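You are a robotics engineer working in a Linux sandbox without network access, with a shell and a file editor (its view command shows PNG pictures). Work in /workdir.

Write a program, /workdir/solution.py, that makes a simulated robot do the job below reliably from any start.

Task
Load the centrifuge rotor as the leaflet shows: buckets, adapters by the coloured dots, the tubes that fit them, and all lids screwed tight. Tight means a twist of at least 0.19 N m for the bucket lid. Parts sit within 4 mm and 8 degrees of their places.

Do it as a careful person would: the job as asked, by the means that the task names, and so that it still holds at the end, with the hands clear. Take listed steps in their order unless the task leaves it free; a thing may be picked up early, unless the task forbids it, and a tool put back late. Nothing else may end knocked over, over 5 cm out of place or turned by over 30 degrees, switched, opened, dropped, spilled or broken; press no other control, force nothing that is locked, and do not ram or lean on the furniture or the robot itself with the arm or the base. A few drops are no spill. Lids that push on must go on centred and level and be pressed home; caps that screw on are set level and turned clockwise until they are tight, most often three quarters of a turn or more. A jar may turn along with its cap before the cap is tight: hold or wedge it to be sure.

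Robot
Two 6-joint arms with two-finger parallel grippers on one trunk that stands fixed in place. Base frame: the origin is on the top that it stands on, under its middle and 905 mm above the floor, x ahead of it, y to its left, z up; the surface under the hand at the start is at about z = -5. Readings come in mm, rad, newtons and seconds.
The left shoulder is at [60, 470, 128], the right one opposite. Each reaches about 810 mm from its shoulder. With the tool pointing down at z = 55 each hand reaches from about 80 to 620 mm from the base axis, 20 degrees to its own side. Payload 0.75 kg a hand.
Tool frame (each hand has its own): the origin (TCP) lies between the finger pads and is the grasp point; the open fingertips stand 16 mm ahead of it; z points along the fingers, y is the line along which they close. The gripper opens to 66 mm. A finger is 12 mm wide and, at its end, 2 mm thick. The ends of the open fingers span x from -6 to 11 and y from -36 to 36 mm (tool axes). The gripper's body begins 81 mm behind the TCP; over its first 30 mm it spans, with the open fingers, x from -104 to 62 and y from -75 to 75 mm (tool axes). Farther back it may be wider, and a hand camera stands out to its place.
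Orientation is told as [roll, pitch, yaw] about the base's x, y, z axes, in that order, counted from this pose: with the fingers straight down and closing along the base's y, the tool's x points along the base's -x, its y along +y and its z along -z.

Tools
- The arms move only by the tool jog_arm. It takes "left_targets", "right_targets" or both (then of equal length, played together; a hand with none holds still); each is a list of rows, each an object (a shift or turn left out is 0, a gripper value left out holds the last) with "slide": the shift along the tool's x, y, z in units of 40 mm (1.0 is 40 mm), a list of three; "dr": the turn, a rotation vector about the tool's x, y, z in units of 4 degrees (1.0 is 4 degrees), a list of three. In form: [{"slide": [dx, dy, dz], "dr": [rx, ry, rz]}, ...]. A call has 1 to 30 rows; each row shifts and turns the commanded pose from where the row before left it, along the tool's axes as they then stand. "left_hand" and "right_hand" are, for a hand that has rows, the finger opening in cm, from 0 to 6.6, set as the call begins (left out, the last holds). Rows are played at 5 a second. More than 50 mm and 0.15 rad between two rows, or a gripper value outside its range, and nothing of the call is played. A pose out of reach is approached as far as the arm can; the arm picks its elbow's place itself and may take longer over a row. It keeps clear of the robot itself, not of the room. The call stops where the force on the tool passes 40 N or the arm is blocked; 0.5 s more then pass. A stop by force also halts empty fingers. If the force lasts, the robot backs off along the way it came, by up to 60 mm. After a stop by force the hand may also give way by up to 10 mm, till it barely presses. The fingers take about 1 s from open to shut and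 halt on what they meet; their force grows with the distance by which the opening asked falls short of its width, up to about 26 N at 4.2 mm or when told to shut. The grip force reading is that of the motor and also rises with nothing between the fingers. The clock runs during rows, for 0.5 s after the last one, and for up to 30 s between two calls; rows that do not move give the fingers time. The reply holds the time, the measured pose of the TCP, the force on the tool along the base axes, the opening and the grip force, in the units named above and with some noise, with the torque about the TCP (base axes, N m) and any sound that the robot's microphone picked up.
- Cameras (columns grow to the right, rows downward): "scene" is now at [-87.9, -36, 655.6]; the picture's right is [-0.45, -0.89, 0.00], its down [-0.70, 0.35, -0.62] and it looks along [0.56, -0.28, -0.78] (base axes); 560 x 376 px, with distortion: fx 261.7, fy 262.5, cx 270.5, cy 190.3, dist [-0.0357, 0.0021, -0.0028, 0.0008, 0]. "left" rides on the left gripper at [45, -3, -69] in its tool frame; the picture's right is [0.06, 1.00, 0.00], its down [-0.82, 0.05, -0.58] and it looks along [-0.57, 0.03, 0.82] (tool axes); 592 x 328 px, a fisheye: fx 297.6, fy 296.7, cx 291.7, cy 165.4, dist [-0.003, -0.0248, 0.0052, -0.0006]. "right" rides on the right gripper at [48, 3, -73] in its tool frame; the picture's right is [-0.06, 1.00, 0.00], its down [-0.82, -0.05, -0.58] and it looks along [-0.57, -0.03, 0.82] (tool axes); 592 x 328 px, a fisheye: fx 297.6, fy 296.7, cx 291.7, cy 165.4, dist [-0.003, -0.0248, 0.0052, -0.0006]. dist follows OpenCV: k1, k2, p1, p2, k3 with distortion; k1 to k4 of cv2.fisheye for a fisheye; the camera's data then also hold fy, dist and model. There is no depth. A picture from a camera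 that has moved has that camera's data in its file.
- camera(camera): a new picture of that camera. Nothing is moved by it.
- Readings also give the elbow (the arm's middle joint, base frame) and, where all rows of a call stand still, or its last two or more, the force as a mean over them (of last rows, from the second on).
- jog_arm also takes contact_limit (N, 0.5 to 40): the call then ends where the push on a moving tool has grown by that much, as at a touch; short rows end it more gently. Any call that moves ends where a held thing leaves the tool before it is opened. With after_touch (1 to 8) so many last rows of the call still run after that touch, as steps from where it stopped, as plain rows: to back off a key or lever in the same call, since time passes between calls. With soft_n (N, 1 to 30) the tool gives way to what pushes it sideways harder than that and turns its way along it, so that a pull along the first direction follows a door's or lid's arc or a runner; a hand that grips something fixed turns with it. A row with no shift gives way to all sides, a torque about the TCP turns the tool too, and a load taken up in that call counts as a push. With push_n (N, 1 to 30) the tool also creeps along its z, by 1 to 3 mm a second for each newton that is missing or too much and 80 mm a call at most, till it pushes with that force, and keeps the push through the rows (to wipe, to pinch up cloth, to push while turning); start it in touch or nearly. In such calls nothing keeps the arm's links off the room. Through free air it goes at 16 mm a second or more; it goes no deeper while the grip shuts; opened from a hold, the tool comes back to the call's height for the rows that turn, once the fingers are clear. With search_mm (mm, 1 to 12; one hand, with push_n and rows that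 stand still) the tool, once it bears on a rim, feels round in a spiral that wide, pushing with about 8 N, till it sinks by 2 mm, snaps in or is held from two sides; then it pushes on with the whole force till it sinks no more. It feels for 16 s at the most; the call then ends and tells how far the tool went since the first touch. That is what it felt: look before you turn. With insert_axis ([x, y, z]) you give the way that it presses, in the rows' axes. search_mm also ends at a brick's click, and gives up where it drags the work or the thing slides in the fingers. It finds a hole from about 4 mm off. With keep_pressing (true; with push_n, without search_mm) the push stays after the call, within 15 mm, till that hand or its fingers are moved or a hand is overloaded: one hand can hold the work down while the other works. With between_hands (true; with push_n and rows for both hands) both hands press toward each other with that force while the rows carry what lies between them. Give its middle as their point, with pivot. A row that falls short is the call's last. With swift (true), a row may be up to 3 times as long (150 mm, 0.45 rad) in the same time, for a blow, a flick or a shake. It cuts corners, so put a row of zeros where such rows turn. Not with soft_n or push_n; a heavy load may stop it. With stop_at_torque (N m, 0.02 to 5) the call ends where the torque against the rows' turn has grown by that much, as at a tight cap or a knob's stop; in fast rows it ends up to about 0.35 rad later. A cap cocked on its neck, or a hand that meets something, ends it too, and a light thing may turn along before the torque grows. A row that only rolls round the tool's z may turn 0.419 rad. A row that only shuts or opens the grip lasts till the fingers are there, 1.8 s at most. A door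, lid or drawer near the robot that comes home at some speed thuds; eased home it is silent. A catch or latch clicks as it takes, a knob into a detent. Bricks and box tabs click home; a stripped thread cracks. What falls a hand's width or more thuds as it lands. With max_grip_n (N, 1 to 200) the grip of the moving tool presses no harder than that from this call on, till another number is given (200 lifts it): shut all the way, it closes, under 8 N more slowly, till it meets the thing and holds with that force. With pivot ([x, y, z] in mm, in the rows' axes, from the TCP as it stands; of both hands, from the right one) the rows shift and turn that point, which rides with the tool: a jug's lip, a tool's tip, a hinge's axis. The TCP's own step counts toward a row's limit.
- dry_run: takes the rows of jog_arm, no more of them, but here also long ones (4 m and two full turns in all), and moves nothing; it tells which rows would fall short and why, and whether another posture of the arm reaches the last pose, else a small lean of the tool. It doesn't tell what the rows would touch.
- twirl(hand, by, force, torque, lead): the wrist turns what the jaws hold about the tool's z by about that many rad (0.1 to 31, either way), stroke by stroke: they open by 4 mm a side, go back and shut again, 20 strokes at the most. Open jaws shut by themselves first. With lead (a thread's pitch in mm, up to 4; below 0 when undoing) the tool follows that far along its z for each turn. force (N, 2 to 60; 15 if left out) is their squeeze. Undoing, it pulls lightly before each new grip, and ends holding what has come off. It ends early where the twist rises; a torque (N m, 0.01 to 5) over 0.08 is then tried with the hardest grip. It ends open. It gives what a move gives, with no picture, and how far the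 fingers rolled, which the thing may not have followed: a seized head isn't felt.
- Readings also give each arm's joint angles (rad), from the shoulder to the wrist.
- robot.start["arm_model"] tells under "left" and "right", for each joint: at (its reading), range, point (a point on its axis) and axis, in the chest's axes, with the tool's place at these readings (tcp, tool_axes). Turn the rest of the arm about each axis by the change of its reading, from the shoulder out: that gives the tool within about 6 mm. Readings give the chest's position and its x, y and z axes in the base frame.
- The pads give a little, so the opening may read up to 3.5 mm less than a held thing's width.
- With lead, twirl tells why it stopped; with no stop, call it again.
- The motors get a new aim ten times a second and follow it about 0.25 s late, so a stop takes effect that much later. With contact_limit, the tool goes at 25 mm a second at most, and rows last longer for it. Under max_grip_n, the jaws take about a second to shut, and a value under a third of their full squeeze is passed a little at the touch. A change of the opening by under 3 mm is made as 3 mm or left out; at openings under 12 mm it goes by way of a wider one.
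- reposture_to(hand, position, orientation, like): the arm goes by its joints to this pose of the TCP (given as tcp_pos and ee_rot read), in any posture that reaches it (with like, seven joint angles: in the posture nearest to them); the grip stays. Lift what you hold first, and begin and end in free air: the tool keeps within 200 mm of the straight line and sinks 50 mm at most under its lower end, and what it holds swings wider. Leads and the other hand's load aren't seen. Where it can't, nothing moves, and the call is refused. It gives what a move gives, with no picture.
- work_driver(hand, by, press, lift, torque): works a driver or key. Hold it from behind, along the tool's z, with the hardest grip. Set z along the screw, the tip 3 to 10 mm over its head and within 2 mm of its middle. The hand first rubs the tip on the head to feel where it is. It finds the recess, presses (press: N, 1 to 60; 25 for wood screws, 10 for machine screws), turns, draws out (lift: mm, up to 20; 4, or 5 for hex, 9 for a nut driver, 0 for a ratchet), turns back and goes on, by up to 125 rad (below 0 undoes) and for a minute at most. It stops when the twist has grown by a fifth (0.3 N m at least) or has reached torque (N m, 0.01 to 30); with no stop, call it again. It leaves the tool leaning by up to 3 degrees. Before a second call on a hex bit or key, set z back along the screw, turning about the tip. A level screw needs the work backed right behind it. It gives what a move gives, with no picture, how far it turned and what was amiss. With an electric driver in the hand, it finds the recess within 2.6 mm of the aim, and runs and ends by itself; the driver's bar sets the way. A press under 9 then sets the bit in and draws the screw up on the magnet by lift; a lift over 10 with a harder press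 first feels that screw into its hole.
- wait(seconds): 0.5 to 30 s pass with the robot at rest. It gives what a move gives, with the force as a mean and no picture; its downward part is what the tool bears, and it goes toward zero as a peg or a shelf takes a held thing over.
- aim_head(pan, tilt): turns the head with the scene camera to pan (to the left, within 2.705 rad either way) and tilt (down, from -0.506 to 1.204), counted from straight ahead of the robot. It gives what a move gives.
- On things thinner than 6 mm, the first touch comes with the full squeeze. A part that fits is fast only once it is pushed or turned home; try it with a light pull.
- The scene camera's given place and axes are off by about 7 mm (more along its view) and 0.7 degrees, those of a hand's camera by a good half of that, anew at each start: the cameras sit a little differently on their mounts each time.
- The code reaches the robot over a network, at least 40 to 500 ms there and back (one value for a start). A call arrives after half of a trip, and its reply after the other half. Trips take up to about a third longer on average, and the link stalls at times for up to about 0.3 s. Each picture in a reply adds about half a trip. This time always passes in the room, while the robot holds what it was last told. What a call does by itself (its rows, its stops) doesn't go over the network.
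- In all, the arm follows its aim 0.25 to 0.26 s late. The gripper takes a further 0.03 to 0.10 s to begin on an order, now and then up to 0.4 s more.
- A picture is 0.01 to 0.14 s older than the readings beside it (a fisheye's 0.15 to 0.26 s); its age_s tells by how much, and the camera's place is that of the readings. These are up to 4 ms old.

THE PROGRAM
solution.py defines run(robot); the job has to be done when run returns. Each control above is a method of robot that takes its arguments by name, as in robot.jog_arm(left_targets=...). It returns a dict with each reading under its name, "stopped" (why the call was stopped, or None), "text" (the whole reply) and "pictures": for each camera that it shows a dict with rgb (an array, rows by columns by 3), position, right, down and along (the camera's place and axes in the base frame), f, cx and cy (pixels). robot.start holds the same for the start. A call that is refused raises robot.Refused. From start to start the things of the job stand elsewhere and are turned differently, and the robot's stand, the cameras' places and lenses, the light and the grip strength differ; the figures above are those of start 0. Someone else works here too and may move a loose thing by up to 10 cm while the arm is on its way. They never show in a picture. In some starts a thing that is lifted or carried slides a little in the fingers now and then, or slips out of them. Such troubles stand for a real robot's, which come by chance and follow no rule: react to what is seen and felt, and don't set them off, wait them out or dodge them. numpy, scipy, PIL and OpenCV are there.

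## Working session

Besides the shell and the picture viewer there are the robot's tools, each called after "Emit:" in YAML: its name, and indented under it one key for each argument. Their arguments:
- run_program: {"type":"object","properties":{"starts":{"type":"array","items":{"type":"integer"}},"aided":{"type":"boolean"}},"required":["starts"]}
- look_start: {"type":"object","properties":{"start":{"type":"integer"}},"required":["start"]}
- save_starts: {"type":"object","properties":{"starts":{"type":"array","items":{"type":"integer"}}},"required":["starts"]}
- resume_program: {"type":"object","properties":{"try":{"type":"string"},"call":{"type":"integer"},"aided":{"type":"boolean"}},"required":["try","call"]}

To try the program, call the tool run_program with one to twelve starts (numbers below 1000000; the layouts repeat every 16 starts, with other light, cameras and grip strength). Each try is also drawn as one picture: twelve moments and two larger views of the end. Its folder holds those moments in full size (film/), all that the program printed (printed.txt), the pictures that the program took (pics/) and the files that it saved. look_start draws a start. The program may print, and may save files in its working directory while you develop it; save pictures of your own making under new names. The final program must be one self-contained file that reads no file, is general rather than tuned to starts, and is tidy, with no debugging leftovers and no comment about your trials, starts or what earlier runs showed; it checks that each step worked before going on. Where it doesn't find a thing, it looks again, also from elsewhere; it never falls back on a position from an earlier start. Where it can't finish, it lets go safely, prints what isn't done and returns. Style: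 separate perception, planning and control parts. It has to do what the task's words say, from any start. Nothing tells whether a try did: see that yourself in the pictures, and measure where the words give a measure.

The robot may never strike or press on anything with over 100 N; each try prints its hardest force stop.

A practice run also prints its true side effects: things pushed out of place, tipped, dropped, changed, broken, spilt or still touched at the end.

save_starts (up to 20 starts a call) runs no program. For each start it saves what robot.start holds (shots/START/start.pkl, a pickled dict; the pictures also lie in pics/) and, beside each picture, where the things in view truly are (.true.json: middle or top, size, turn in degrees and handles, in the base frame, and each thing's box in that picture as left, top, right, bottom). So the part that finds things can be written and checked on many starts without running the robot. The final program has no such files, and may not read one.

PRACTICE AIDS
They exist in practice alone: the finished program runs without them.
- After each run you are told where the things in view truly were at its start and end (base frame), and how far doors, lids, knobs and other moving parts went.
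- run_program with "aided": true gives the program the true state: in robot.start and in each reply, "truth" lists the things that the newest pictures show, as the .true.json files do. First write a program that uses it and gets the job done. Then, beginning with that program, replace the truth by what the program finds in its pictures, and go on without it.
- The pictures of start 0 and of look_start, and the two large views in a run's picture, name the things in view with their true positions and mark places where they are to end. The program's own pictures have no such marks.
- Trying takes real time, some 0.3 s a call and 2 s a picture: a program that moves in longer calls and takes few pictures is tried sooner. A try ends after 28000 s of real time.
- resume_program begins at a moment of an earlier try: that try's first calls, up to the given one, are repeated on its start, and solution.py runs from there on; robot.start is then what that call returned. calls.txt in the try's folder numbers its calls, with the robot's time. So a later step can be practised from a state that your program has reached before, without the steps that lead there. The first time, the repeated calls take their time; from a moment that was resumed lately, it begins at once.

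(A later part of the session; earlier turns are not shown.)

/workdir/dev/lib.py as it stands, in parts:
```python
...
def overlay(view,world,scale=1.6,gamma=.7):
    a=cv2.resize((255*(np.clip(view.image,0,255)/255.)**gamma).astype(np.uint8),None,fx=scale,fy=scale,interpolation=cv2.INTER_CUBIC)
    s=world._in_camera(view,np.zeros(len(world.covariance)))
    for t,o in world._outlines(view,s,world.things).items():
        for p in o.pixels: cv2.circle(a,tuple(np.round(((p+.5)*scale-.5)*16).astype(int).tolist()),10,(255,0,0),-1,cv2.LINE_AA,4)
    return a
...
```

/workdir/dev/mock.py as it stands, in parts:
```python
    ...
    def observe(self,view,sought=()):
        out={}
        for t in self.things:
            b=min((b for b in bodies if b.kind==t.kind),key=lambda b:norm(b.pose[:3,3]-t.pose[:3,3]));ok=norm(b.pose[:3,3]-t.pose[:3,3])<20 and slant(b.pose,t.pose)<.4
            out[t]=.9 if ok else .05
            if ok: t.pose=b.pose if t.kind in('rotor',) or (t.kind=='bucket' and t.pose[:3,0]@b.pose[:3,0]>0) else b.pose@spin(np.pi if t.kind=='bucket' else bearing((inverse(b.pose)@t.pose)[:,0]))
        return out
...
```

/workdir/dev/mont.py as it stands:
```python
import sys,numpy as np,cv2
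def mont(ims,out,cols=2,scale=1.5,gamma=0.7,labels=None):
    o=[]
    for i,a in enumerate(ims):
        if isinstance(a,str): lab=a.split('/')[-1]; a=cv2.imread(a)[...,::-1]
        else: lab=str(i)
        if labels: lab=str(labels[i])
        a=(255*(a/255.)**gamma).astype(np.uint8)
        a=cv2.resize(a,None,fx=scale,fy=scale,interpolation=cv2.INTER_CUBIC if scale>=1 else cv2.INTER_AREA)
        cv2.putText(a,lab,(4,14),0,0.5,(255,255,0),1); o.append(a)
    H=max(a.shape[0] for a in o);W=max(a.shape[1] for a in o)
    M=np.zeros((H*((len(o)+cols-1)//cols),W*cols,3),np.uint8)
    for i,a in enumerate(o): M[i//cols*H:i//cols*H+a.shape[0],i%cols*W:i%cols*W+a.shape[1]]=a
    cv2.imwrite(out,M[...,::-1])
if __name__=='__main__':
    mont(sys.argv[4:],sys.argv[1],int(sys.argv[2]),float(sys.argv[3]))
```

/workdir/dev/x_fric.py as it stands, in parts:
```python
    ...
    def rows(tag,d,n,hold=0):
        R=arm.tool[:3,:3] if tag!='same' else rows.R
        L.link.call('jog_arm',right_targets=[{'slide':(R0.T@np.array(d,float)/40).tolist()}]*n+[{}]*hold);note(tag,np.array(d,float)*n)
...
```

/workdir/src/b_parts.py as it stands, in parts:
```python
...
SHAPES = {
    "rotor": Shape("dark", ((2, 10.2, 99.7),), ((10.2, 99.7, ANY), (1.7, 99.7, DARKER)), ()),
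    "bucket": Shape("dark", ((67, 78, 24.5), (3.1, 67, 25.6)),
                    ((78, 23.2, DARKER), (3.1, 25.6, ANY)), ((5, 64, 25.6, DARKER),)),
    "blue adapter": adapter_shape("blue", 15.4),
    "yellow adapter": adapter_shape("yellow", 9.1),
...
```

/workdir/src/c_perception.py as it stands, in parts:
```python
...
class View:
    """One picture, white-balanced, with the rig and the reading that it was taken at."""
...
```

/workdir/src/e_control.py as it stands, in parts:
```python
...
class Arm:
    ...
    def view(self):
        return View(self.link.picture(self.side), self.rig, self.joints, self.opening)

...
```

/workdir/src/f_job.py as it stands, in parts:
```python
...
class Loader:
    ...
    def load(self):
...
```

Emit:
run_program:
  starts: [0,3,5,6]
  aided: true

```text
start 0: the program ran to its end; ended at 418 s after 248 calls; force stops 0; side effects: rotor tube1 is still touched; picture: runs/013_start0/film.png
truly, at the start (base frame, mm): rotor bucket middle [300.0, -81.0, 38.0], turned 5.0 degrees; tube adapter middle [268.0, -420.0, 44.0], turned -85.0 degrees; wide culture tube middle [249.0, -592.0, 60.0], turned -85.0 degrees; rotor bucket middle [292.0, 19.0, 38.0], turned 5.0 degrees; tube adapter middle [358.0, -412.0, 44.0], turned -85.0 degrees; slim culture tube middle [311.0, -587.0, 60.0], turned -85.0 degrees; rotor bucket middle [390.0, -73.0, 38.0], turned 5.0 degrees; tube adapter middle [364.0, -492.0, 44.0], turned -85.0 degrees; wide culture tube middle [434.0, -577.0, 60.0], turned -85.0 degrees; rotor bucket middle [382.0, 26.0, 38.0], turned 5.0 degrees; tube adapter middle [274.0, -499.0, 44.0], turned -85.0 degrees; slim culture tube middle [372.0, -582.0, 60.0], turned -85.0 degrees; bucket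 lid middle [211.0, -88.0, 30.0], turned -85.0 degrees; bucket lid middle [203.0, 7.0, 30.0], turned -85.0 degrees; bucket lid middle [240.0, 105.0, 30.0], turned -85.0 degrees; bucket lid middle [330.0, 112.0, 30.0], turned -85.0 degrees
truly, at the end (base frame, mm): rotor bucket middle [270.0, -302.0, 50.0], turned 50.0 degrees; tube adapter middle [369.0, -293.0, 60.0], turned -65.0 degrees; wide culture tube middle [328.0, -319.0, 209.0], turned -30.0 degrees; rotor bucket middle [359.0, -197.0, 50.0], turned 50.0 degrees; tube adapter middle [359.0, -197.0, 60.0], turned -65.0 degrees; slim culture tube middle [311.0, -586.0, 60.0], turned -85.0 degrees; rotor bucket middle [368.0, -293.0, 50.0], turned -40.0 degrees; tube adapter middle [264.0, -205.0, 60.0], turned -34.0 degrees; wide culture tube middle [434.0, -576.0, 60.0], turned -85.0 degrees; rotor bucket middle [264.0, -205.0, 50.0], turned -41.0 degrees; tube adapter middle [271.0, -303.0, 60.0], turned -36.0 degrees; slim culture tube middle [373.0, -581.0, 60.0], turned -85.0 degrees; bucket lid middle [211.0, -88.0, 30.0], turned -85.0 degrees; bucket lid middle [203.0, 7.0, 30.0], turned -85.0 degrees; bucket lid middle [240.0, 105.0, 30.0], turned -85.0 degrees; bucket lid middle [330.0, 112.0, 30.0], turned -85.0 degrees
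55 SETBACK the bucket is not seen in its place
248 SETBACK the wide tube does not go in
248 SETBACK holding
Not done: holding
calls 248 wall 479

start 3: the program ran to its end; ended at 490 s after 286 calls; force stops 0; side effects: rotor tube1 is still touched; picture: runs/013_start3/film.png
truly, at the start (base frame, mm): rotor bucket middle [311.0, -169.0, 42.0], turned 7.0 degrees; tube adapter middle [294.0, -509.0, 48.0], turned -83.0 degrees; wide culture tube middle [282.0, -682.0, 65.0], turned -83.0 degrees; rotor bucket middle [298.0, -70.0, 42.0], turned 7.0 degrees; tube adapter middle [383.0, -498.0, 48.0], turned -83.0 degrees; slim culture tube middle [344.0, -674.0, 65.0], turned -83.0 degrees; rotor bucket middle [400.0, -158.0, 42.0], turned 7.0 degrees; tube adapter middle [393.0, -577.0, 48.0], turned -83.0 degrees; wide culture tube middle [467.0, -658.0, 65.0], turned -83.0 degrees; rotor bucket middle [388.0, -59.0, 42.0], turned 7.0 degrees; tube adapter middle [304.0, -588.0, 48.0], turned -83.0 degrees; slim culture tube middle [405.0, -666.0, 65.0], turned -83.0 degrees; bucket lid middle [222.0, -180.0, 34.0], turned -83.0 degrees; bucket lid middle [210.0, -86.0, 34.0], turned -83.0 degrees; bucket lid middle [242.0, 14.0, 34.0], turned -83.0 degrees; bucket lid middle [332.0, 25.0, 34.0], turned -83.0 degrees
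truly, at the end (base frame, mm): rotor bucket middle [289.0, -391.0, 54.0], turned 52.0 degrees; tube adapter middle [279.0, -295.0, 64.0], turned -31.0 degrees; wide culture tube middle [355.0, -387.0, 209.0], turned -33.0 degrees; rotor bucket middle [373.0, -284.0, 54.0], turned 52.0 degrees; tube adapter middle [372.0, -284.0, 64.0], turned -45.0 degrees; slim culture tube middle [344.0, -674.0, 65.0], turned -83.0 degrees; rotor bucket middle [280.0, -295.0, 54.0], turned -38.0 degrees; tube adapter middle [388.0, -378.0, 64.0], turned -46.0 degrees; wide culture tube middle [467.0, -658.0, 65.0], turned -83.0 degrees; rotor bucket middle [388.0, -378.0, 54.0], turned -38.0 degrees; tube adapter middle [290.0, -391.0, 64.0], turned -31.0 degrees; slim culture tube middle [372.0, -284.0, 83.0], turned -15.0 degrees; bucket lid middle [222.0, -180.0, 34.0], turned -83.0 degrees; bucket lid middle [210.0, -86.0, 34.0], turned -83.0 degrees; bucket lid middle [243.0, 14.0, 34.0], turned -83.0 degrees; bucket lid middle [332.0, 25.0, 34.0], turned -83.0 degrees
124 SETBACK the bucket is not seen in its place
286 SETBACK the wide tube does not go in
286 SETBACK holding
Not done: holding
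calls 286 wall 570

start 5: the program ran to its end; ended at 195 s after 97 calls; force stops 0; side effects: rotor bucket3 is still touched; picture: runs/013_start5/film.png
truly, at the start (base frame, mm): rotor bucket middle [317.0, 118.0, 36.0], turned 4.0 degrees; tube adapter middle [282.0, -221.0, 42.0], turned -86.0 degrees; wide culture tube middle [262.0, -393.0, 58.0], turned -86.0 degrees; rotor bucket middle [309.0, 218.0, 36.0], turned 4.0 degrees; tube adapter middle [372.0, -214.0, 42.0], turned -86.0 degrees; slim culture tube middle [324.0, -388.0, 58.0], turned -86.0 degrees; rotor bucket middle [407.0, 125.0, 36.0], turned 4.0 degrees; tube adapter middle [378.0, -294.0, 42.0], turned -86.0 degrees; wide culture tube middle [448.0, -379.0, 58.0], turned -86.0 degrees; rotor bucket middle [399.0, 224.0, 36.0], turned 4.0 degrees; tube adapter middle [288.0, -301.0, 42.0], turned -86.0 degrees; slim culture tube middle [386.0, -383.0, 58.0], turned -86.0 degrees; bucket lid middle [227.0, 111.0, 28.0], turned -86.0 degrees; bucket lid middle [220.0, 206.0, 28.0], turned -86.0 degrees; bucket lid middle [258.0, 304.0, 28.0], turned -86.0 degrees; bucket lid middle [348.0, 311.0, 28.0], turned -86.0 degrees
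truly, at the end (base frame, mm): rotor bucket middle [279.0, -7.0, 48.0], turned -41.0 degrees; tube adapter middle [282.0, -221.0, 42.0], turned -86.0 degrees; wide culture tube middle [262.0, -393.0, 58.0], turned -86.0 degrees; rotor bucket middle [309.0, 218.0, 36.0], turned 4.0 degrees; tube adapter middle [372.0, -214.0, 42.0], turned -86.0 degrees; slim culture tube middle [324.0, -388.0, 58.0], turned -86.0 degrees; rotor bucket middle [381.0, -96.0, 127.0], turned -72.0 degrees; tube adapter middle [378.0, -294.0, 42.0], turned -86.0 degrees; wide culture tube middle [448.0, -379.0, 58.0], turned -86.0 degrees; rotor bucket middle [399.0, 224.0, 36.0], turned 4.0 degrees; tube adapter middle [288.0, -301.0, 42.0], turned -86.0 degrees; slim culture tube middle [386.0, -383.0, 58.0], turned -86.0 degrees; bucket lid middle [227.0, 111.0, 28.0], turned -86.0 degrees; bucket lid middle [220.0, 206.0, 28.0], turned -86.0 degrees; bucket lid middle [258.0, 304.0, 28.0], turned -86.0 degrees; bucket lid middle [348.0, 311.0, 28.0], turned -86.0 degrees
97 SETBACK the bucket does not go in
97 SETBACK holding
Not done: holding
calls 97 wall 200

start 6: the program ran to its end; ended at 139 s after 81 calls; force stops 0; side effects: rotor bucket3 is still touched; picture: runs/013_start6/film.png
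truly, at the start (base frame, mm): rotor bucket middle [329.0, 213.0, 35.0], turned -8.0 degrees; tube adapter middle [224.0, -111.0, 41.0], turned -98.0 degrees; wide culture tube middle [169.0, -275.0, 57.0], turned -98.0 degrees; rotor bucket middle [342.0, 312.0, 35.0], turned -8.0 degrees; tube adapter middle [314.0, -123.0, 41.0], turned -98.0 degrees; slim culture tube middle [230.0, -283.0, 57.0], turned -98.0 degrees; rotor bucket middle [418.0, 201.0, 35.0], turned -8.0 degrees; tube adapter middle [303.0, -202.0, 41.0], turned -98.0 degrees; wide culture tube middle [353.0, -300.0, 57.0], turned -98.0 degrees; rotor bucket middle [431.0, 300.0, 35.0], turned -8.0 degrees; tube adapter middle [214.0, -190.0, 41.0], turned -98.0 degrees; slim culture tube middle [292.0, -292.0, 57.0], turned -98.0 degrees; bucket lid middle [240.0, 225.0, 27.0], turned -98.0 degrees; bucket lid middle [252.0, 319.0, 27.0], turned -98.0 degrees; bucket lid middle [310.0, 407.0, 27.0], turned -98.0 degrees; bucket lid middle [399.0, 395.0, 27.0], turned -98.0 degrees
truly, at the end (base frame, mm): rotor bucket middle [348.0, -9.0, 47.0], turned -53.0 degrees; tube adapter middle [224.0, -111.0, 41.0], turned -98.0 degrees; wide culture tube middle [169.0, -275.0, 57.0], turned -98.0 degrees; rotor bucket middle [252.0, 3.0, 47.0], turned 37.0 degrees; tube adapter middle [314.0, -123.0, 41.0], turned -98.0 degrees; slim culture tube middle [230.0, -283.0, 57.0], turned -98.0 degrees; rotor bucket middle [420.0, 200.0, 56.0], turned -8.0 degrees; tube adapter middle [303.0, -202.0, 41.0], turned -98.0 degrees; wide culture tube middle [353.0, -300.0, 57.0], turned -98.0 degrees; rotor bucket middle [431.0, 300.0, 35.0], turned -8.0 degrees; tube adapter middle [214.0, -190.0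, 41.0], turned -98.0 degrees; slim culture tube middle [292.0, -292.0, 57.0], turned -98.0 degrees; bucket lid middle [240.0, 225.0, 27.0], turned -98.0 degrees; bucket lid middle [252.0, 319.0, 27.0], turned -98.0 degrees; bucket lid middle [310.0, 407.0, 27.0], turned -98.0 degrees; bucket lid middle [399.0, 395.0, 27.0], turned -98.0 degrees
81 SETBACK there is no free way for the left arm
81 SETBACK holding
Not done: holding
calls 81 wall 137
```

```bash
cd /workdir && cat > dev/tr.sh <<'EOF'
#!/bin/bash
# tr.sh RUN FROM TO : compact trace
awk -v a=$2 -v b=$3 '$1>=a && $1<=b' /workdir/runs/$1/trace.txt | sed -E 's/ +/ /g; s/\[ /[/g; s/ \]/]/g; s/ sag \[.*//; s/est-true/e-t/; s/ q6 -?[0-9]+//' | sed -E '/obs [0-9]/ s/ (bu|li|bl|ye|wi|sl) [0-9.]+//g' | cut -c1-200
EOF
chmod +x dev/tr.sh; dev/tr.sh 013_start0 186 250
```

```text
 186 go r 3 [287.6 -300.4 109.1] err [1.5 -0.4 2.2] [-0.1 -0.2 -0.4] F [2.1 1. 15.2] Tz -0.05 w 41.7 foot 16.6 e-t [12.8 -2.1 1.5] tilt 3.7/1 yaw -36
 188 go r 6 [289.5 -298.9 149.7] err [0.1 0.2 2.] [0.1 -0. 0.1] F [1.7 0.6 -7.1] Tz -0.05 w 61.6
 188 > inspect_slot
 189 obs 58 ro 0.98 ye* 0.80
 189 yellow adapter moved [0.8 0.4 0.1] [1.6 -1.2 -0.] at [282.7 -305.9 16.] e-t [12.7 -2. 1.] tilt 1.8/0 yaw -36
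 189 slot bucket [4.9 -1.7 11.8] e-t [11.7 -2.1 0.9] tilt 3.8/0 yaw 1
 189 slot yellow adapter [3.1 0.5 15.9] e-t [12.7 -2. 1.] tilt 1.8/0 yaw -36
 189 > advance t=318 wall 349
 189 > take right blue adapter tilt 0 cost 0.00 slot 2
 190 go r 12 [383.4 -494.7 150.] err [1.2 -1.3 0.9] [-0.2 -0.2 0.1] F [-10.5 1.7 -2.7] Tz -0.04 w 61.6
 191 obs 59 ro 0.95 bl* 0.80
 191 blue adapter moved [-0.6 0.6 -0.] [-0. 0. 0.] at [379.6 -492.7 0.] e-t [15.6 -0.7 1.] tilt 0.0/0 yaw -85
 192 go r 5 [381.3 -492.6 116.5] err [-0.3 0.2 0.5] [-0. -0.1 -0.2] F [0.2 -1.1 6.] Tz -0.01 w 61.6
 193 obs 60 ro 0.94 bl* 0.77
 193 blue adapter moved [0.1 -0.1 -0.] [-0. 0. 0.] at [379.7 -492.8 -0.] e-t [15.7 -0.8 1.] tilt 0.0/0 yaw -85
 194 go r 5 [381.2 -492.5 94.6] err [-0.6 0.4 0.6] [-0. 0. 0.2] F [1. -0.2 5.2] Tz -0.06 w 61.6
 196 go r 4 [381.5 -492.4 118.9] err [0.5 0.2 0.1] [0.1 0.2 0.1] F [3.3 0.6 -8.6] Tz 0.01 w 42.1 foot 25.1 e-t [15.1 -0.6 1.1] tilt 0.2/0 yaw -85
 197 obs 61 ro 0.92 bl* 0.75
 197 blue adapter moved [0.1 -0.1 0.2] [-0.2 -0.1 0.1] at [379.9 -492.6 25.3] e-t [15. -0.6 1.3] tilt 0.2/0 yaw -85
 197 > insert
 198 go r 17 [277.3 -206.5 208.4] err [-0.6 -0.3 2.3] [0.2 0.1 -0.2] F [-5.6 -8.9 -4.8] Tz -0.01 w 42.1 foot 114.5 e-t [13.3 -1.1 1.5] tilt 0.6/0 yaw -34
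 198 > line_up
 199 go r 3 [278.2 -205.5 196.4] err [0.3 0.6 -0.2] [-0.2 -0.3 -0.2] F [0.3 -0.6 4.3] Tz 0.00 w 42.1 foot 102.5 e-t [13.5 -1.5 1.5] tilt 0.3/0 yaw -34
 200 obs 62 ro 0.97 bl* 0.69
 200 blue adapter moved [-0.4 -0.3 0.2] [-0.2 0.1 0.] at [277.3 -206.7 102.8] e-t [13.2 -1.6 1.8] tilt 0.1/0 yaw -34
 201 go r 2 [278.1 -205.2 186.6] err [0.1 0.8 -0.4] [0.2 -0.1 0.3] F [0.4 0.6 1.3] Tz 0.00 w 42.1 foot 92.9 e-t [13.1 -1.8 1.9] tilt 0.5/1 yaw -34
 202 go r 3 [277.3 -205.8 205.6] err [-0.6 0.3 -0.4] [-0.1 0.2 0.] F [0.8 2.3 -7.6] Tz 0.04 w 42.1 foot 111.9 e-t [13.1 -1.7 0.9] tilt 0.3/0 yaw -34
 203 go r 2 [277.8 -206.4 196.4] err [-0.1 -0.3 -0.1] [0.2 -0. -0.1] F [6.9 9.8 3.1] Tz -0.09 w 42.1 foot 102.7 e-t [13.8 -2.1 1.7] tilt 0.4/1 yaw -34
 204 obs 63 ro 0.98 bl* 0.71
 204 blue adapter moved [-0.3 -0.2 0.1] [-0. -0. -0.] at [276.4 -206.9 102.8] e-t [13.5 -2.3 1.7] tilt 0.4/1 yaw -34
 205 go r 2 [278.4 -206.5 188.1] err [0.5 -0.5 1.1] [0. -0.2 -0.1] F [0.5 0.7 5.3] Tz 0.04 w 42.1 foot 94.4 e-t [12.4 -2.4 1.4] tilt 0.3/0 yaw -34
 206 go r 2 [277.2 -205.5 179.1] err [-0.7 0.5 0.2] [-0.1 -0.1 -0.2] F [0.8 -0.7 5.1] Tz -0.01 w 42.1 foot 85.5 e-t [13.2 -1.4 1.5] tilt 0.2/0 yaw -34
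 207 go r 3 [277.5 -204.9 169.4] err [-0.4 1. 0.5] [-0.1 -0.1 -0.2] F [-0.1 1.1 5.5] Tz -0.02 w 42.1 foot 75.8 e-t [13.4 -1.8 1.8] tilt 0.2/0 yaw -34
 208 go r 7 [278. -204.8 138.7] err [0.1 0.9 -0.2] [-0. -0.1 -0.2] F [1. 0.7 4.] Tz -0.02 w 42.1 foot 45.1 e-t [12.9 -0.7 2.1] tilt 0.2/0 yaw -34
 209 go r 5 [278. -205.8 118.1] err [0.2 -0.1 0.1] [0. -0.2 -0.3] F [0. 1.3 5.2] Tz -0.02 w 42.1 foot 24.5 e-t [13.1 -1.6 1.5] tilt 0.3/0 yaw -34
 210 go r 2 [278.2 -205.2 110.] err [0.4 0.4 1.5] [-0.1 -0.1 -0.1] F [2.2 -0.1 9.5] Tz -0.10 w 42.1 foot 16.3 e-t [13.2 -1.1 1.3] tilt 0.2/0 yaw -34
 212 go r 5 [278.3 -205.3 151.2] err [0. 0.4 2.1] [0.3 -0.1 -0.] F [0.8 -0.1 -7.] Tz 0.01 w 62.0
 212 > inspect_slot
 213 obs 64 ro 0.96 bl* 0.72
 213 blue adapter moved [-0.2 -0.5 -0.] [-0.3 0.1 -0.] at [277.1 -206.5 16.3] e-t [13.1 -1.4 1.3] tilt 0.1/0 yaw -34
 213 slot bucket [-0.5 -1.3 12.1] e-t [13.7 -1.8 1.3] tilt 0.4/0 yaw 1
 213 slot blue adapter [-0.4 -1.6 16.1] e-t [13.1 -1.4 1.3] tilt 0.1/0 yaw -34
 213 > advance t=356 wall 397
 213 > take right wide tube tilt 0 cost 0.00 slot 0
 214 go r 20 [266.7 -598.3 177.5] err [0.4 -0.4 0.2] [0.1 -0.2 -0.3] F [-4.7 4.2 -2.8] Tz 0.02 w 54.2
 215 obs 65 wi* 0.96
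 215 wide tube moved [-1.1 0.8 0.] [-0.7 0.6 0.3] at [264.2 -592.4 3.8] e-t [15.6 -0.8 1.1] tilt 0.6/0 yaw -85
 216 go r 5 [266. -594. 144.4] err [-0.8 0.7 0.1] [-0.1 -0.1 0.2] F [-1.2 -0.2 5.4] Tz -0.05 w 54.2
 217 obs 66 wi* 0.94
 217 wide tube moved [-0.3 -0.1 0.] [-0. 0.2 0.1] at [263.9 -592.5 3.9] e-t [15.5 -0.9 1.1] tilt 0.7/0 yaw -85
 218 go r 5 [267.4 -594.9 122.8] err [0.6 -0.4 0.5] [0.1 0.1 0.1] F [-0.5 0. 6.5] Tz -0.02 w 54.2
 220 go r 8 [266.9 -594.5 171.7] err [-0.2 0.3 -0.7] [0.3 0.3 0.2] F [3.3 -1. -7.4] Tz -0.01 w 32.0 foot 53.2 e-t [15. -1.3 0.4] tilt 1.2/0 yaw -85
 221 obs 67 wi* 0.67
 221 wide tube moved [15.2 -9.8 1.8] [-5.4 -8.5 0.6] at [278.2 -601.4 55.] e-t [21.7 -5.7 1.6] tilt 8.9/0 yaw -85
 221 > insert
 222 go r 18 [383. -291. 246.4] err [-0.2 0.4 1.1] [0.3 -0.5 -0.1] F [-11.5 -8.5 -9.2] Tz 0.00 w 32.0 foot 129.0 e-t [20.1 4.3 0.2] tilt 1.1/9 yaw -14
 222 > line_up
 223 go r 3 [383.6 -291.8 234.2] err [0.3 -0.5 -1.6] [-0.1 0. -0.1] F [-3.4 -2.3 0.1] Tz -0.04 w 32.0 foot 116.8 e-t [19.2 4. 1.1] tilt 0.6/9 yaw -14
 224 obs 68 ro 1.00 wi* 0.84
 224 wide tube moved [3.1 0.9 1.3] [0.5 -1.8 -0.4] at [383.8 -294.2 118.1] e-t [20.5 4.5 2.3] tilt 2.4/9 yaw -14
 225 go r 2 [382.7 -291.3 224.6] err [-1.3 -0.2 -0.8] [-0.2 0.5 -0.2] F [-4.5 -1.6 -0.6] Tz 0.03 w 32.0 foot 108.2 e-t [21.2 4.3 1.5] tilt 0.2/11 yaw -14
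 226 go r 3 [384.9 -291.8 245.3] err [1.1 -0.7 1.] [-0.2 -0.2 0.3] F [-8.5 -4.8 -8.1] Tz 0.00 w 32.0 foot 128.9 e-t [21.2 4.7 2.2] tilt 0.8/11 yaw -14
 227 go r 3 [385.1 -291.4 235.] err [1.2 -0.3 0.2] [-0.1 -0.1 -0.3] F [14.1 7.5 5.2] Tz -0.03 w 32.0 foot 118.6 e-t [21.2 4.2 1.9] tilt 0.7/11 yaw -14
 228 obs 69 ro 1.00 wi* 0.85
 228 wide tube moved [2.7 -1. 0.1] [-0.5 -1.6 -0.7] at [384.6 -295.8 118.8] e-t [22.3 3.8 2.] tilt 2.4/11 yaw -14
 229 go r 2 [384. -290.9 224.3] err [-0.3 0.3 -0.9] [0.1 -0. 0.2] F [-0.7 0.3 4.1] Tz -0.02 w 32.0 foot 108.0 e-t [21.8 4.1 1.3] tilt 0.6/12 yaw -14
 230 go r 2 [384.6 -290.1 220.6] err [0.2 1.1 3.5] [0.3 -0.3 0.2] F [12.7 6.7 17.3] Tz 0.00 w 32.0 foot 104.4 e-t [24.7 6.1 0.6] tilt 1.0/15 yaw -14
 231 go r 4 [383.8 -291. 244.3] err [-0.3 0.2 0.2] [0.1 -0. 0.3] F [-12.2 -6.6 -7.8] Tz 0.00 w 32.0 foot 128.1 e-t [24.6 5.9 0.4] tilt 0.6/16 yaw -14
 231 > line_up
 232 go r 2 [384.3 -291.8 234.] err [0.1 -0.6 -0.6] [-0. 0.1 -0.1] F [3.7 2.6 5.5] Tz 0.01 w 32.0 foot 117.8 e-t [25. 6.1 0.1] tilt 0.5/16 yaw -14
 233 obs 70 ro 0.97 wi* 0.85
 233 wide tube moved [0.7 0.5 -0.7] [0.2 -0.1 0.1] at [381.1 -294.5 117.1] e-t [25.5 6.3 -0.6] tilt 0.6/16 yaw -14
 234 go r 2 [383.8 -291. 224.5] err [-0.4 0.2 -1.3] [-0. 0.1 0.1] F [4.2 2.8 4.7] Tz -0.03 w 32.0 foot 107.7 e-t [25.6 5.8 -0.1] tilt 0.5/16 yaw -14
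 235 go r 2 [384. -290.6 218.1] err [-0.3 0.7 0.4] [0.1 -0.1 0.1] F [4. 2.5 4.4] Tz -0.04 w 32.0 foot 101.3 e-t [24.9 6.4 -0.5] tilt 0.7/16 yaw -14
 236 go r 3 [383.2 -290.9 208.9] err [-1.2 0.3 1.1] [0. 0.3 0.2] F [-0.2 1.6 8.2] Tz -0.04 w 32.0 foot 92.1 e-t [26.8 8. -0.7] tilt 0.3/18 yaw -14
 237 go r 8 [383.6 -292.3 174.2] err [-1. -1.1 1.5] [-0.1 0.4 0.] F [-0.6 -0.1 6.7] Tz 0.00 w 32.0 foot 57.5 e-t [34.1 13.5 -5.3] tilt 0.2/30 yaw -15
 238 go r 6 [383.1 -292. 150.5] err [-1.9 -0.7 3.7] [-0. -0.2 -0.] F [-0.9 -1.2 10.8] Tz -0.03 w 32.0 foot 33.7 e-t [45.1 19.9 -14.1] tilt 0.7/47 yaw -21
 239 go r 14 [383.8 -290.4 245.6] err [-0.2 0.9 0.8] [-0. -0. 0.4] F [-11.9 -7. -8.1] Tz 0.00 w 32.0 foot 128.8 e-t [44.7 19.4 -14.] tilt 0.6/47 yaw -21
 239 > line_up
 240 go r 3 [384.4 -291.3 234.1] err [0.3 -0.1 -1.2] [-0. 0.2 -0.1] F [14.6 8.2 4.4] Tz -0.05 w 32.0 foot 117.3 e-t [44.1 19.5 -15.5] tilt 0.4/47 yaw -21
 241 obs 71 ro 0.86 wi* 0.54
 241 wide tube moved [5.2 4.2 1.9] [1.8 -2.1 0.4] at [385.7 -290.3 119.2] e-t [47.3 22. -13.7] tilt 3.0/47 yaw -21
 242 go r 3 [382.3 -291.1 223.7] err [-0.6 0.6 -0.2] [-0.2 0. -0.1] F [-0.6 -1.6 1.2] Tz 0.03 w 32.0 foot 108.8 e-t [47.4 22.1 -15.] tilt 0.6/50 yaw -23
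 243 go r 2 [383.8 -292.1 214.8] err [0.8 -0.3 -1.1] [-0.1 -0.2 -0.1] F [5.6 4.6 4.9] Tz -0.04 w 32.0 foot 99.8 e-t [47.2 21.2 -15.] tilt 0.8/50 yaw -23
 244 go r 2 [383.5 -291. 206.7] err [0.3 0.8 0.8] [0.4 -0.1 -0.1] F [4.3 2.3 4.] Tz -0.03 w 32.0 foot 91.7 e-t [47.7 21.8 -14.] tilt 0.8/50 yaw -22
 245 go r 8 [384.2 -292.4 171.2] err [0.7 -0.7 0.3] [0.1 -0.2 -0.1] F [1.3 0.3 4.2] Tz -0.06 w 32.0 foot 56.2 e-t [47.5 22. -14.6] tilt 0.8/50 yaw -22
 246 go r 6 [383.2 -291.7 147.2] err [-0.6 0.1 2.3] [-0.2 0.1 0.2] F [1.6 -0.2 10.5] Tz -0.05 w 32.0 foot 32.2 e-t [47.2 21.5 -14.5] tilt 0.5/51 yaw -23
 247 go r 3 [383. -292. 139.6] err [-0.8 -0.2 4.2] [0.2 -0.3 0.3] F [-1.1 0. 11.3] Tz 0.00 w 32.0 foot 24.6 e-t [52.4 25.6 -23.2] tilt 0.9/61 yaw -30
 248 go r 15 [382.6 -291.7 243.] err [-0.1 0.1 0.1] [0.2 -0.1 0.] F [-12.4 -7.1 -7.5] Tz 0.04 w 32.0 foot 128.0 e-t [51.8 24.9 -23.8] tilt 0.7/62 yaw -30
 248 SETBACK the wide tube does not go in
 248 > recover
 248 SETBACK holding
```

```bash
cd /workdir && cat >> dev/lib.py <<'EOF'
import types as _ty
_m=_ty.ModuleType('sol');_m.__dict__.update({k:v for k,v in globals().items() if isinstance(v,type)});sys.modules['sol']=_m
def load_obs(run,n):
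    w,args,sought,truth=pickle.load(open(f'/workdir/runs/{run}/obs/%03d.pkl'%n,'rb'))
    for t in w.things: t.shape=SHAPES[t.kind]
    return w,View(*args),sought,truth
def plain(view,scale=1.6,gamma=.7): return cv2.resize((255*(np.clip(view.image,0,255)/255.)**gamma).astype(np.uint8),None,fx=scale,fy=scale,interpolation=cv2.INTER_CUBIC)
def save(a,name='/tmp/o.png'): cv2.imwrite(name,a[...,::-1])
EOF
cat > dev/show.py <<'EOF'
"""show.py RUN:N ... [crop=x0,y0,x1,y1] [s=scale] : picture and fitted overlay"""
exec(open('/workdir/dev/lib.py').read())
o=dict(a.split('=') for a in sys.argv[1:] if '=' in a);s=float(o.get('s',1.3));rows=[]
for a in sys.argv[1:]:
    if '=' in a: continue
    r,n=a.split(':');w,v,sought,T=load_obs(r,int(n))
    if 'pre' not in o: m=w.observe(v,sought);print(a,{t.kind:round(float(x),2) for t,x in m.items() if t in sought})
    A,B=plain(v,s),overlay(v,w,s)
    if 'crop' in o: x0,y0,x1,y1=[int(int(x)*s) for x in o['crop'].split(',')];A,B=A[y0:y1,x0:x1],B[y0:y1,x0:x1]
    rows.append(B if 'one' in o else np.hstack([A,B]))
k=int(o.get('cols',1));rows+=[0*rows[0]]*(-len(rows)%k)
save(np.vstack([np.hstack(rows[i:i+k]) for i in range(0,len(rows),k)]))
EOF
grep -n 'sl\*\|wi\*' runs/013_start3/trace.txt | cut -c1-30; python3 dev/show.py 013_start0:66 013_start0:67 013_start0:68 013_start0:71 crop=170,60,430,328 s=1.5 cols=2
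```

```text
320: 223      obs 67 wi 0.82 s
323: 225      obs 68 wi 0.83 s
327: 229      obs 69 sl* 0.80 
333: 232        obs 70 ro 1.00
338: 236        obs 71 ro 1.00
348: 245        obs 72 ro 1.00
356: 247      obs 73 wi* 0.94 
359: 249      obs 74 wi* 0.86 
363: 253      obs 75 wi* 0.76 
369: 256        obs 76 ro 0.99
379: 264        obs 77 ro 0.86
384: 268        obs 78 ro 0.82
394: 276        obs 79 ro 0.82
399: 280        obs 80 ro 0.83
013_start0:66 {'wide tube': 0.94}
013_start0:67 {'wide tube': 0.67}
013_start0:68 {'wide tube': 0.84}
013_start0:71 {'wide tube': 0.54}
```

View /tmp/o.png

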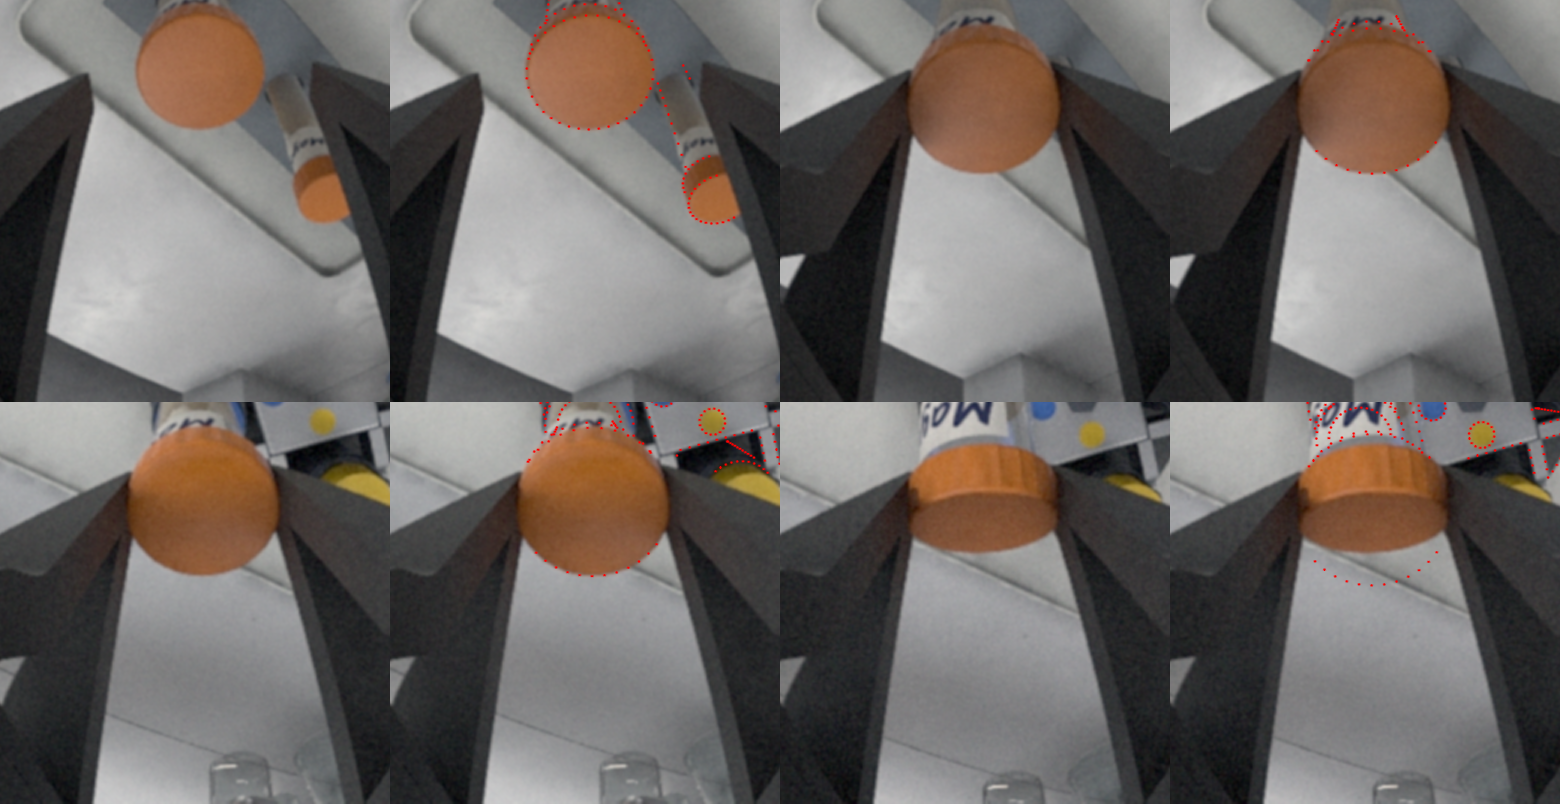

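```bash
cd /workdir && python3 dev/show.py 013_start0:67 013_start3:75 013_start3:69 013_start3:70 crop=220,0,390,190 s=2.3 cols=2 pre=1; dev/tr.sh 013_start3 222 258
```

```text
 222 go r 16 [404.7 -664.7 179.1] err [-1.7 -0.2 1.6] [0. -0.2 -0.] F [-11.2 6.9 -5.2] Tz 0.02 w 44.1
 223 obs 67 sl* 0.95
 223 slim tube moved [-0.9 0. -0.] [0.1 0.4 0.] at [403.6 -663.3 4.] e-t [-1. 2.6 -3.8] tilt 0.5/0 yaw -83
 224 go r 5 [405.6 -665.4 144.6] err [-0.7 -0.7 0.2] [-0.3 -0. -0.2] F [-0.3 -1.2 5.2] Tz 0.03 w 44.1
 225 obs 68 sl* 0.88
 225 slim tube moved [-0.6 0.6 0.] [0.2 0.2 -0.] at [402.9 -662.7 4.] e-t [-1.4 2.9 -3.8] tilt 0.8/0 yaw -83
 226 go r 5 [406.8 -665. 124.1] err [0.7 -0.5 1.6] [-0.1 -0.2 0.2] F [1.1 -1.4 5.7] Tz 0.02 w 44.1
 228 go r 8 [406.7 -664.2 174.3] err [-0.4 -0.1 1.4] [0. 0.2 0.1] F [2. -0.1 -7.4] Tz -0.04 w 20.4 foot 55.4 e-t [-2.1 2.9 -3.4] tilt 1.0/1 yaw -83
 229 obs 69 sl* 0.80
 229 slim tube moved [10.2 -5.1 -0.3] [-3. -5. -1.] at [412.2 -667.8 55.1] e-t [3.1 0.8 -3.9] tilt 4.8/1 yaw -83
 229 > insert
 230 go r 20 [373. -281. 244.6] err [0.7 -0.5 -2.7] [-0.3 0.1 0.2] F [-8.6 -7.3 -4.8] Tz 0.00 w 20.4 foot 125.3 e-t [0.8 5.7 -3.4] tilt 0.4/5 yaw -16
 230 > line_up
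 231 go r 2 [372.6 -279.9 237.1] err [0.2 0.6 -0.7] [0. -0. -0.3] F [13.5 7.1 4.7] Tz 0.00 w 20.4 foot 117.8 e-t [1.5 5.2 -3.9] tilt 0.6/4 yaw -16
 232 obs 70 ro 1.00 sl* 0.79
 232 slim tube moved [-0.9 -3.1 0.6] [-1.6 0.2 -0.2] at [370.1 -284.5 118.4] e-t [0.8 3.7 -3.4] tilt 1.3/4 yaw -16
 233 go r 2 [371.8 -280.7 228.4] err [-0.7 0. 0.2] [-0.1 0.3 -0.2] F [12.3 8.6 4.6] Tz -0.01 w 20.4 foot 109.3 e-t [0.3 3.6 -3.5] tilt 0.3/4 yaw -16
 234 go r 3 [373.2 -280.1 248.8] err [0.8 0.7 1.6] [0.2 -0.2 0.1] F [-10.8 -5.4 -7.2] Tz -0.03 w 20.4 foot 129.6 e-t [0.2 4.5 -3.2] tilt 0.8/3 yaw -16
 235 go r 3 [372.6 -281.8 237.] err [0.2 -1.1 -0.8] [0. -0.1 0.2] F [12.7 8. 5.1] Tz 0.02 w 20.4 foot 117.8 e-t [0.6 3.6 -3.] tilt 0.7/3 yaw -16
 236 obs 71 ro 1.00 sl* 0.81
 236 slim tube moved [0. -0. 0.1] [-0. -0.2 -0.1] at [371.2 -283. 117.9] e-t [0.4 3.7 -2.9] tilt 0.9/3 yaw -16
 237 go r 2 [372.8 -281.2 226.8] err [0.1 -0.4 -1.3] [-0.1 -0. 0.] F [0.4 -0.4 6.2] Tz 0.00 w 20.4 foot 107.8 e-t [0.4 4.2 -3.] tilt 0.6/4 yaw -16
 238 go r 2 [373.4 -281. 221.2] err [0.6 -0.2 1.1] [-0.1 -0.2 -0.1] F [3.7 2.3 5.9] Tz 0.00 w 20.4 foot 102.2 e-t [0.2 3.4 -3.6] tilt 0.8/3 yaw -16
 239 go r 3 [373.5 -280.6 212.5] err [0.6 0. 2.4] [0.1 -0.2 -0.1] F [3.2 1.6 5.6] Tz 0.02 w 20.4 foot 93.5 e-t [-0.6 2.9 -3.3] tilt 0.8/2 yaw -15
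 240 go r 8 [373.5 -281. 175.2] err [0.3 -0.5 0.1] [0. -0.4 0.2] F [1.1 0.6 5.3] Tz -0.01 w 20.4 foot 56.2 e-t [-0.4 2.5 -3.6] tilt 1.0/2 yaw -15
 241 go r 6 [374.3 -280.8 150.2] err [1. -0.5 1.1] [-0. -0.2 0.1] F [0.5 -0.5 4.9] Tz 0.03 w 20.4 foot 31.2 e-t [-0.9 2.6 -3.6] tilt 0.7/2 yaw -15
 242 go r 3 [374. -280. 141.3] err [0.5 0.2 1.7] [-0. -0.2 0.1] F [3.1 -0.1 9.9] Tz 0.05 w 20.4 foot 22.3 e-t [-1.2 2.4 -3.5] tilt 0.7/2 yaw -15
 244 go r 6 [377. -278.8 181.2] err [0.1 0.4 0.1] [-0. 0.2 0.] F [0.7 2.1 -6.9] Tz -0.03 w 44.4
 244 > inspect_slot
 245 obs 72 ro 1.00 sl* 0.94
 245 slim tube moved [-0.6 -0.5 -0.1] [-0.3 0.6 -0.] at [371.8 -281.7 21.9] e-t [-1.3 2.2 -3.8] tilt 0.1/2 yaw -15
 245 slot bucket [-0.7 0.8 11.5] e-t [-2.7 2.6 -3.2] tilt 0.7/0 yaw 0
 245 slot yellow adapter [-0.5 0.1 15.8] e-t [-1.6 2.6 -2.9] tilt 1.0/0 yaw -45
 245 slot slim tube [-0.6 -0.7 21.6] e-t [-1.3 2.2 -3.8] tilt 0.1/2 yaw -15
 245 > advance t=415 wall 473
 245 > take right wide tube tilt 0 cost 0.00 slot 0
 246 go r 21 [283.4 -683.9 179.6] err [0.7 -2.5 2.1] [-0.4 -0. 0.2] F [-5.8 6.4 -3.4] Tz 0.03 w 54.3
 247 obs 73 wi* 0.94
 247 wide tube moved [0. -1.9 0.] [-0.8 -0. 0.] at [281.1 -679.3 4.] e-t [-0.9 2.7 -3.7] tilt 0.0/0 yaw -83
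 248 go r 5 [283.4 -681.2 143.9] err [0.8 -0.4 -0.7] [0.3 0.3 -0.1] F [-0.1 -1.2 6.1] Tz 0.00 w 54.3
 249 obs 74 wi* 0.86
 249 wide tube moved [-0.1 0.1 0.] [-0.2 -0.2 0.] at [281. -679.2 4.1] e-t [-1.2 2.9 -3.7] tilt 0.2/0 yaw -83
 250 go r 5 [282.9 -679.9 121.4] err [0.7 0.4 -1.2] [-0.1 0.1 0.] F [0.3 0.4 4.9] Tz -0.01 w 54.3
 252 go r 8 [283. -680.3 171.6] err [0.2 -0.3 1.4] [0. -0. 0.] F [1. -0.7 -8.1] Tz -0.01 w 32.1 foot 55.5 e-t [-2. 2.6 -3.3] tilt 0.2/0 yaw -83
 253 obs 75 wi* 0.76
 253 wide tube moved [17. -17.1 2.1] [-9.5 -9.2 -2.] at [298.2 -696.6 57.6] e-t [6.1 -5. -2.7] tilt 13.4/0 yaw -83
 253 > insert
 254 go r 18 [387.1 -371.7 244.3] err [-0.2 0.6 0.1] [-0.2 -0.1 0.1] F [-10.3 -4.1 -6.1] Tz -0.01 w 32.1 foot 128.0 e-t [7.2 6.4 -4.7] tilt 0.7/13 yaw -18
 254 > line_up
 255 go r 2 [386.9 -371.2 233.] err [-0.5 1.1 -1.7] [0.2 0.2 -0.1] F [4.7 2.7 5.1] Tz -0.02 w 32.1 foot 116.7 e-t [7.8 6.4 -5.] tilt 0.4/13 yaw -18
 256 obs 76 ro 0.99 wi* 0.78
 256 wide tube moved [4.2 -0.5 0.6] [-0.4 -2.3 -0.9] at [387.3 -373. 117.4] e-t [9.7 6.3 -4.4] tilt 2.6/13 yaw -18
 257 go r 2 [388. -371.6 224.4] err [0.3 0.9 -0.6] [-0.1 -0.1 -0.] F [-0.9 0.6 1.4] Tz -0.04 w 32.1 foot 108.4 e-t [9.9 6.8 -4.4] tilt 0.7/15 yaw -18
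 258 go r 2 [388. -373.4 218.2] err [0.1 -0.9 1.3] [-0. 0. 0.1] F [2.5 1.7 4.6] Tz -0.05 w 32.1 foot 102.3 e-t [9.7 6.1 -4.5] tilt 0.5/15 yaw -18
```

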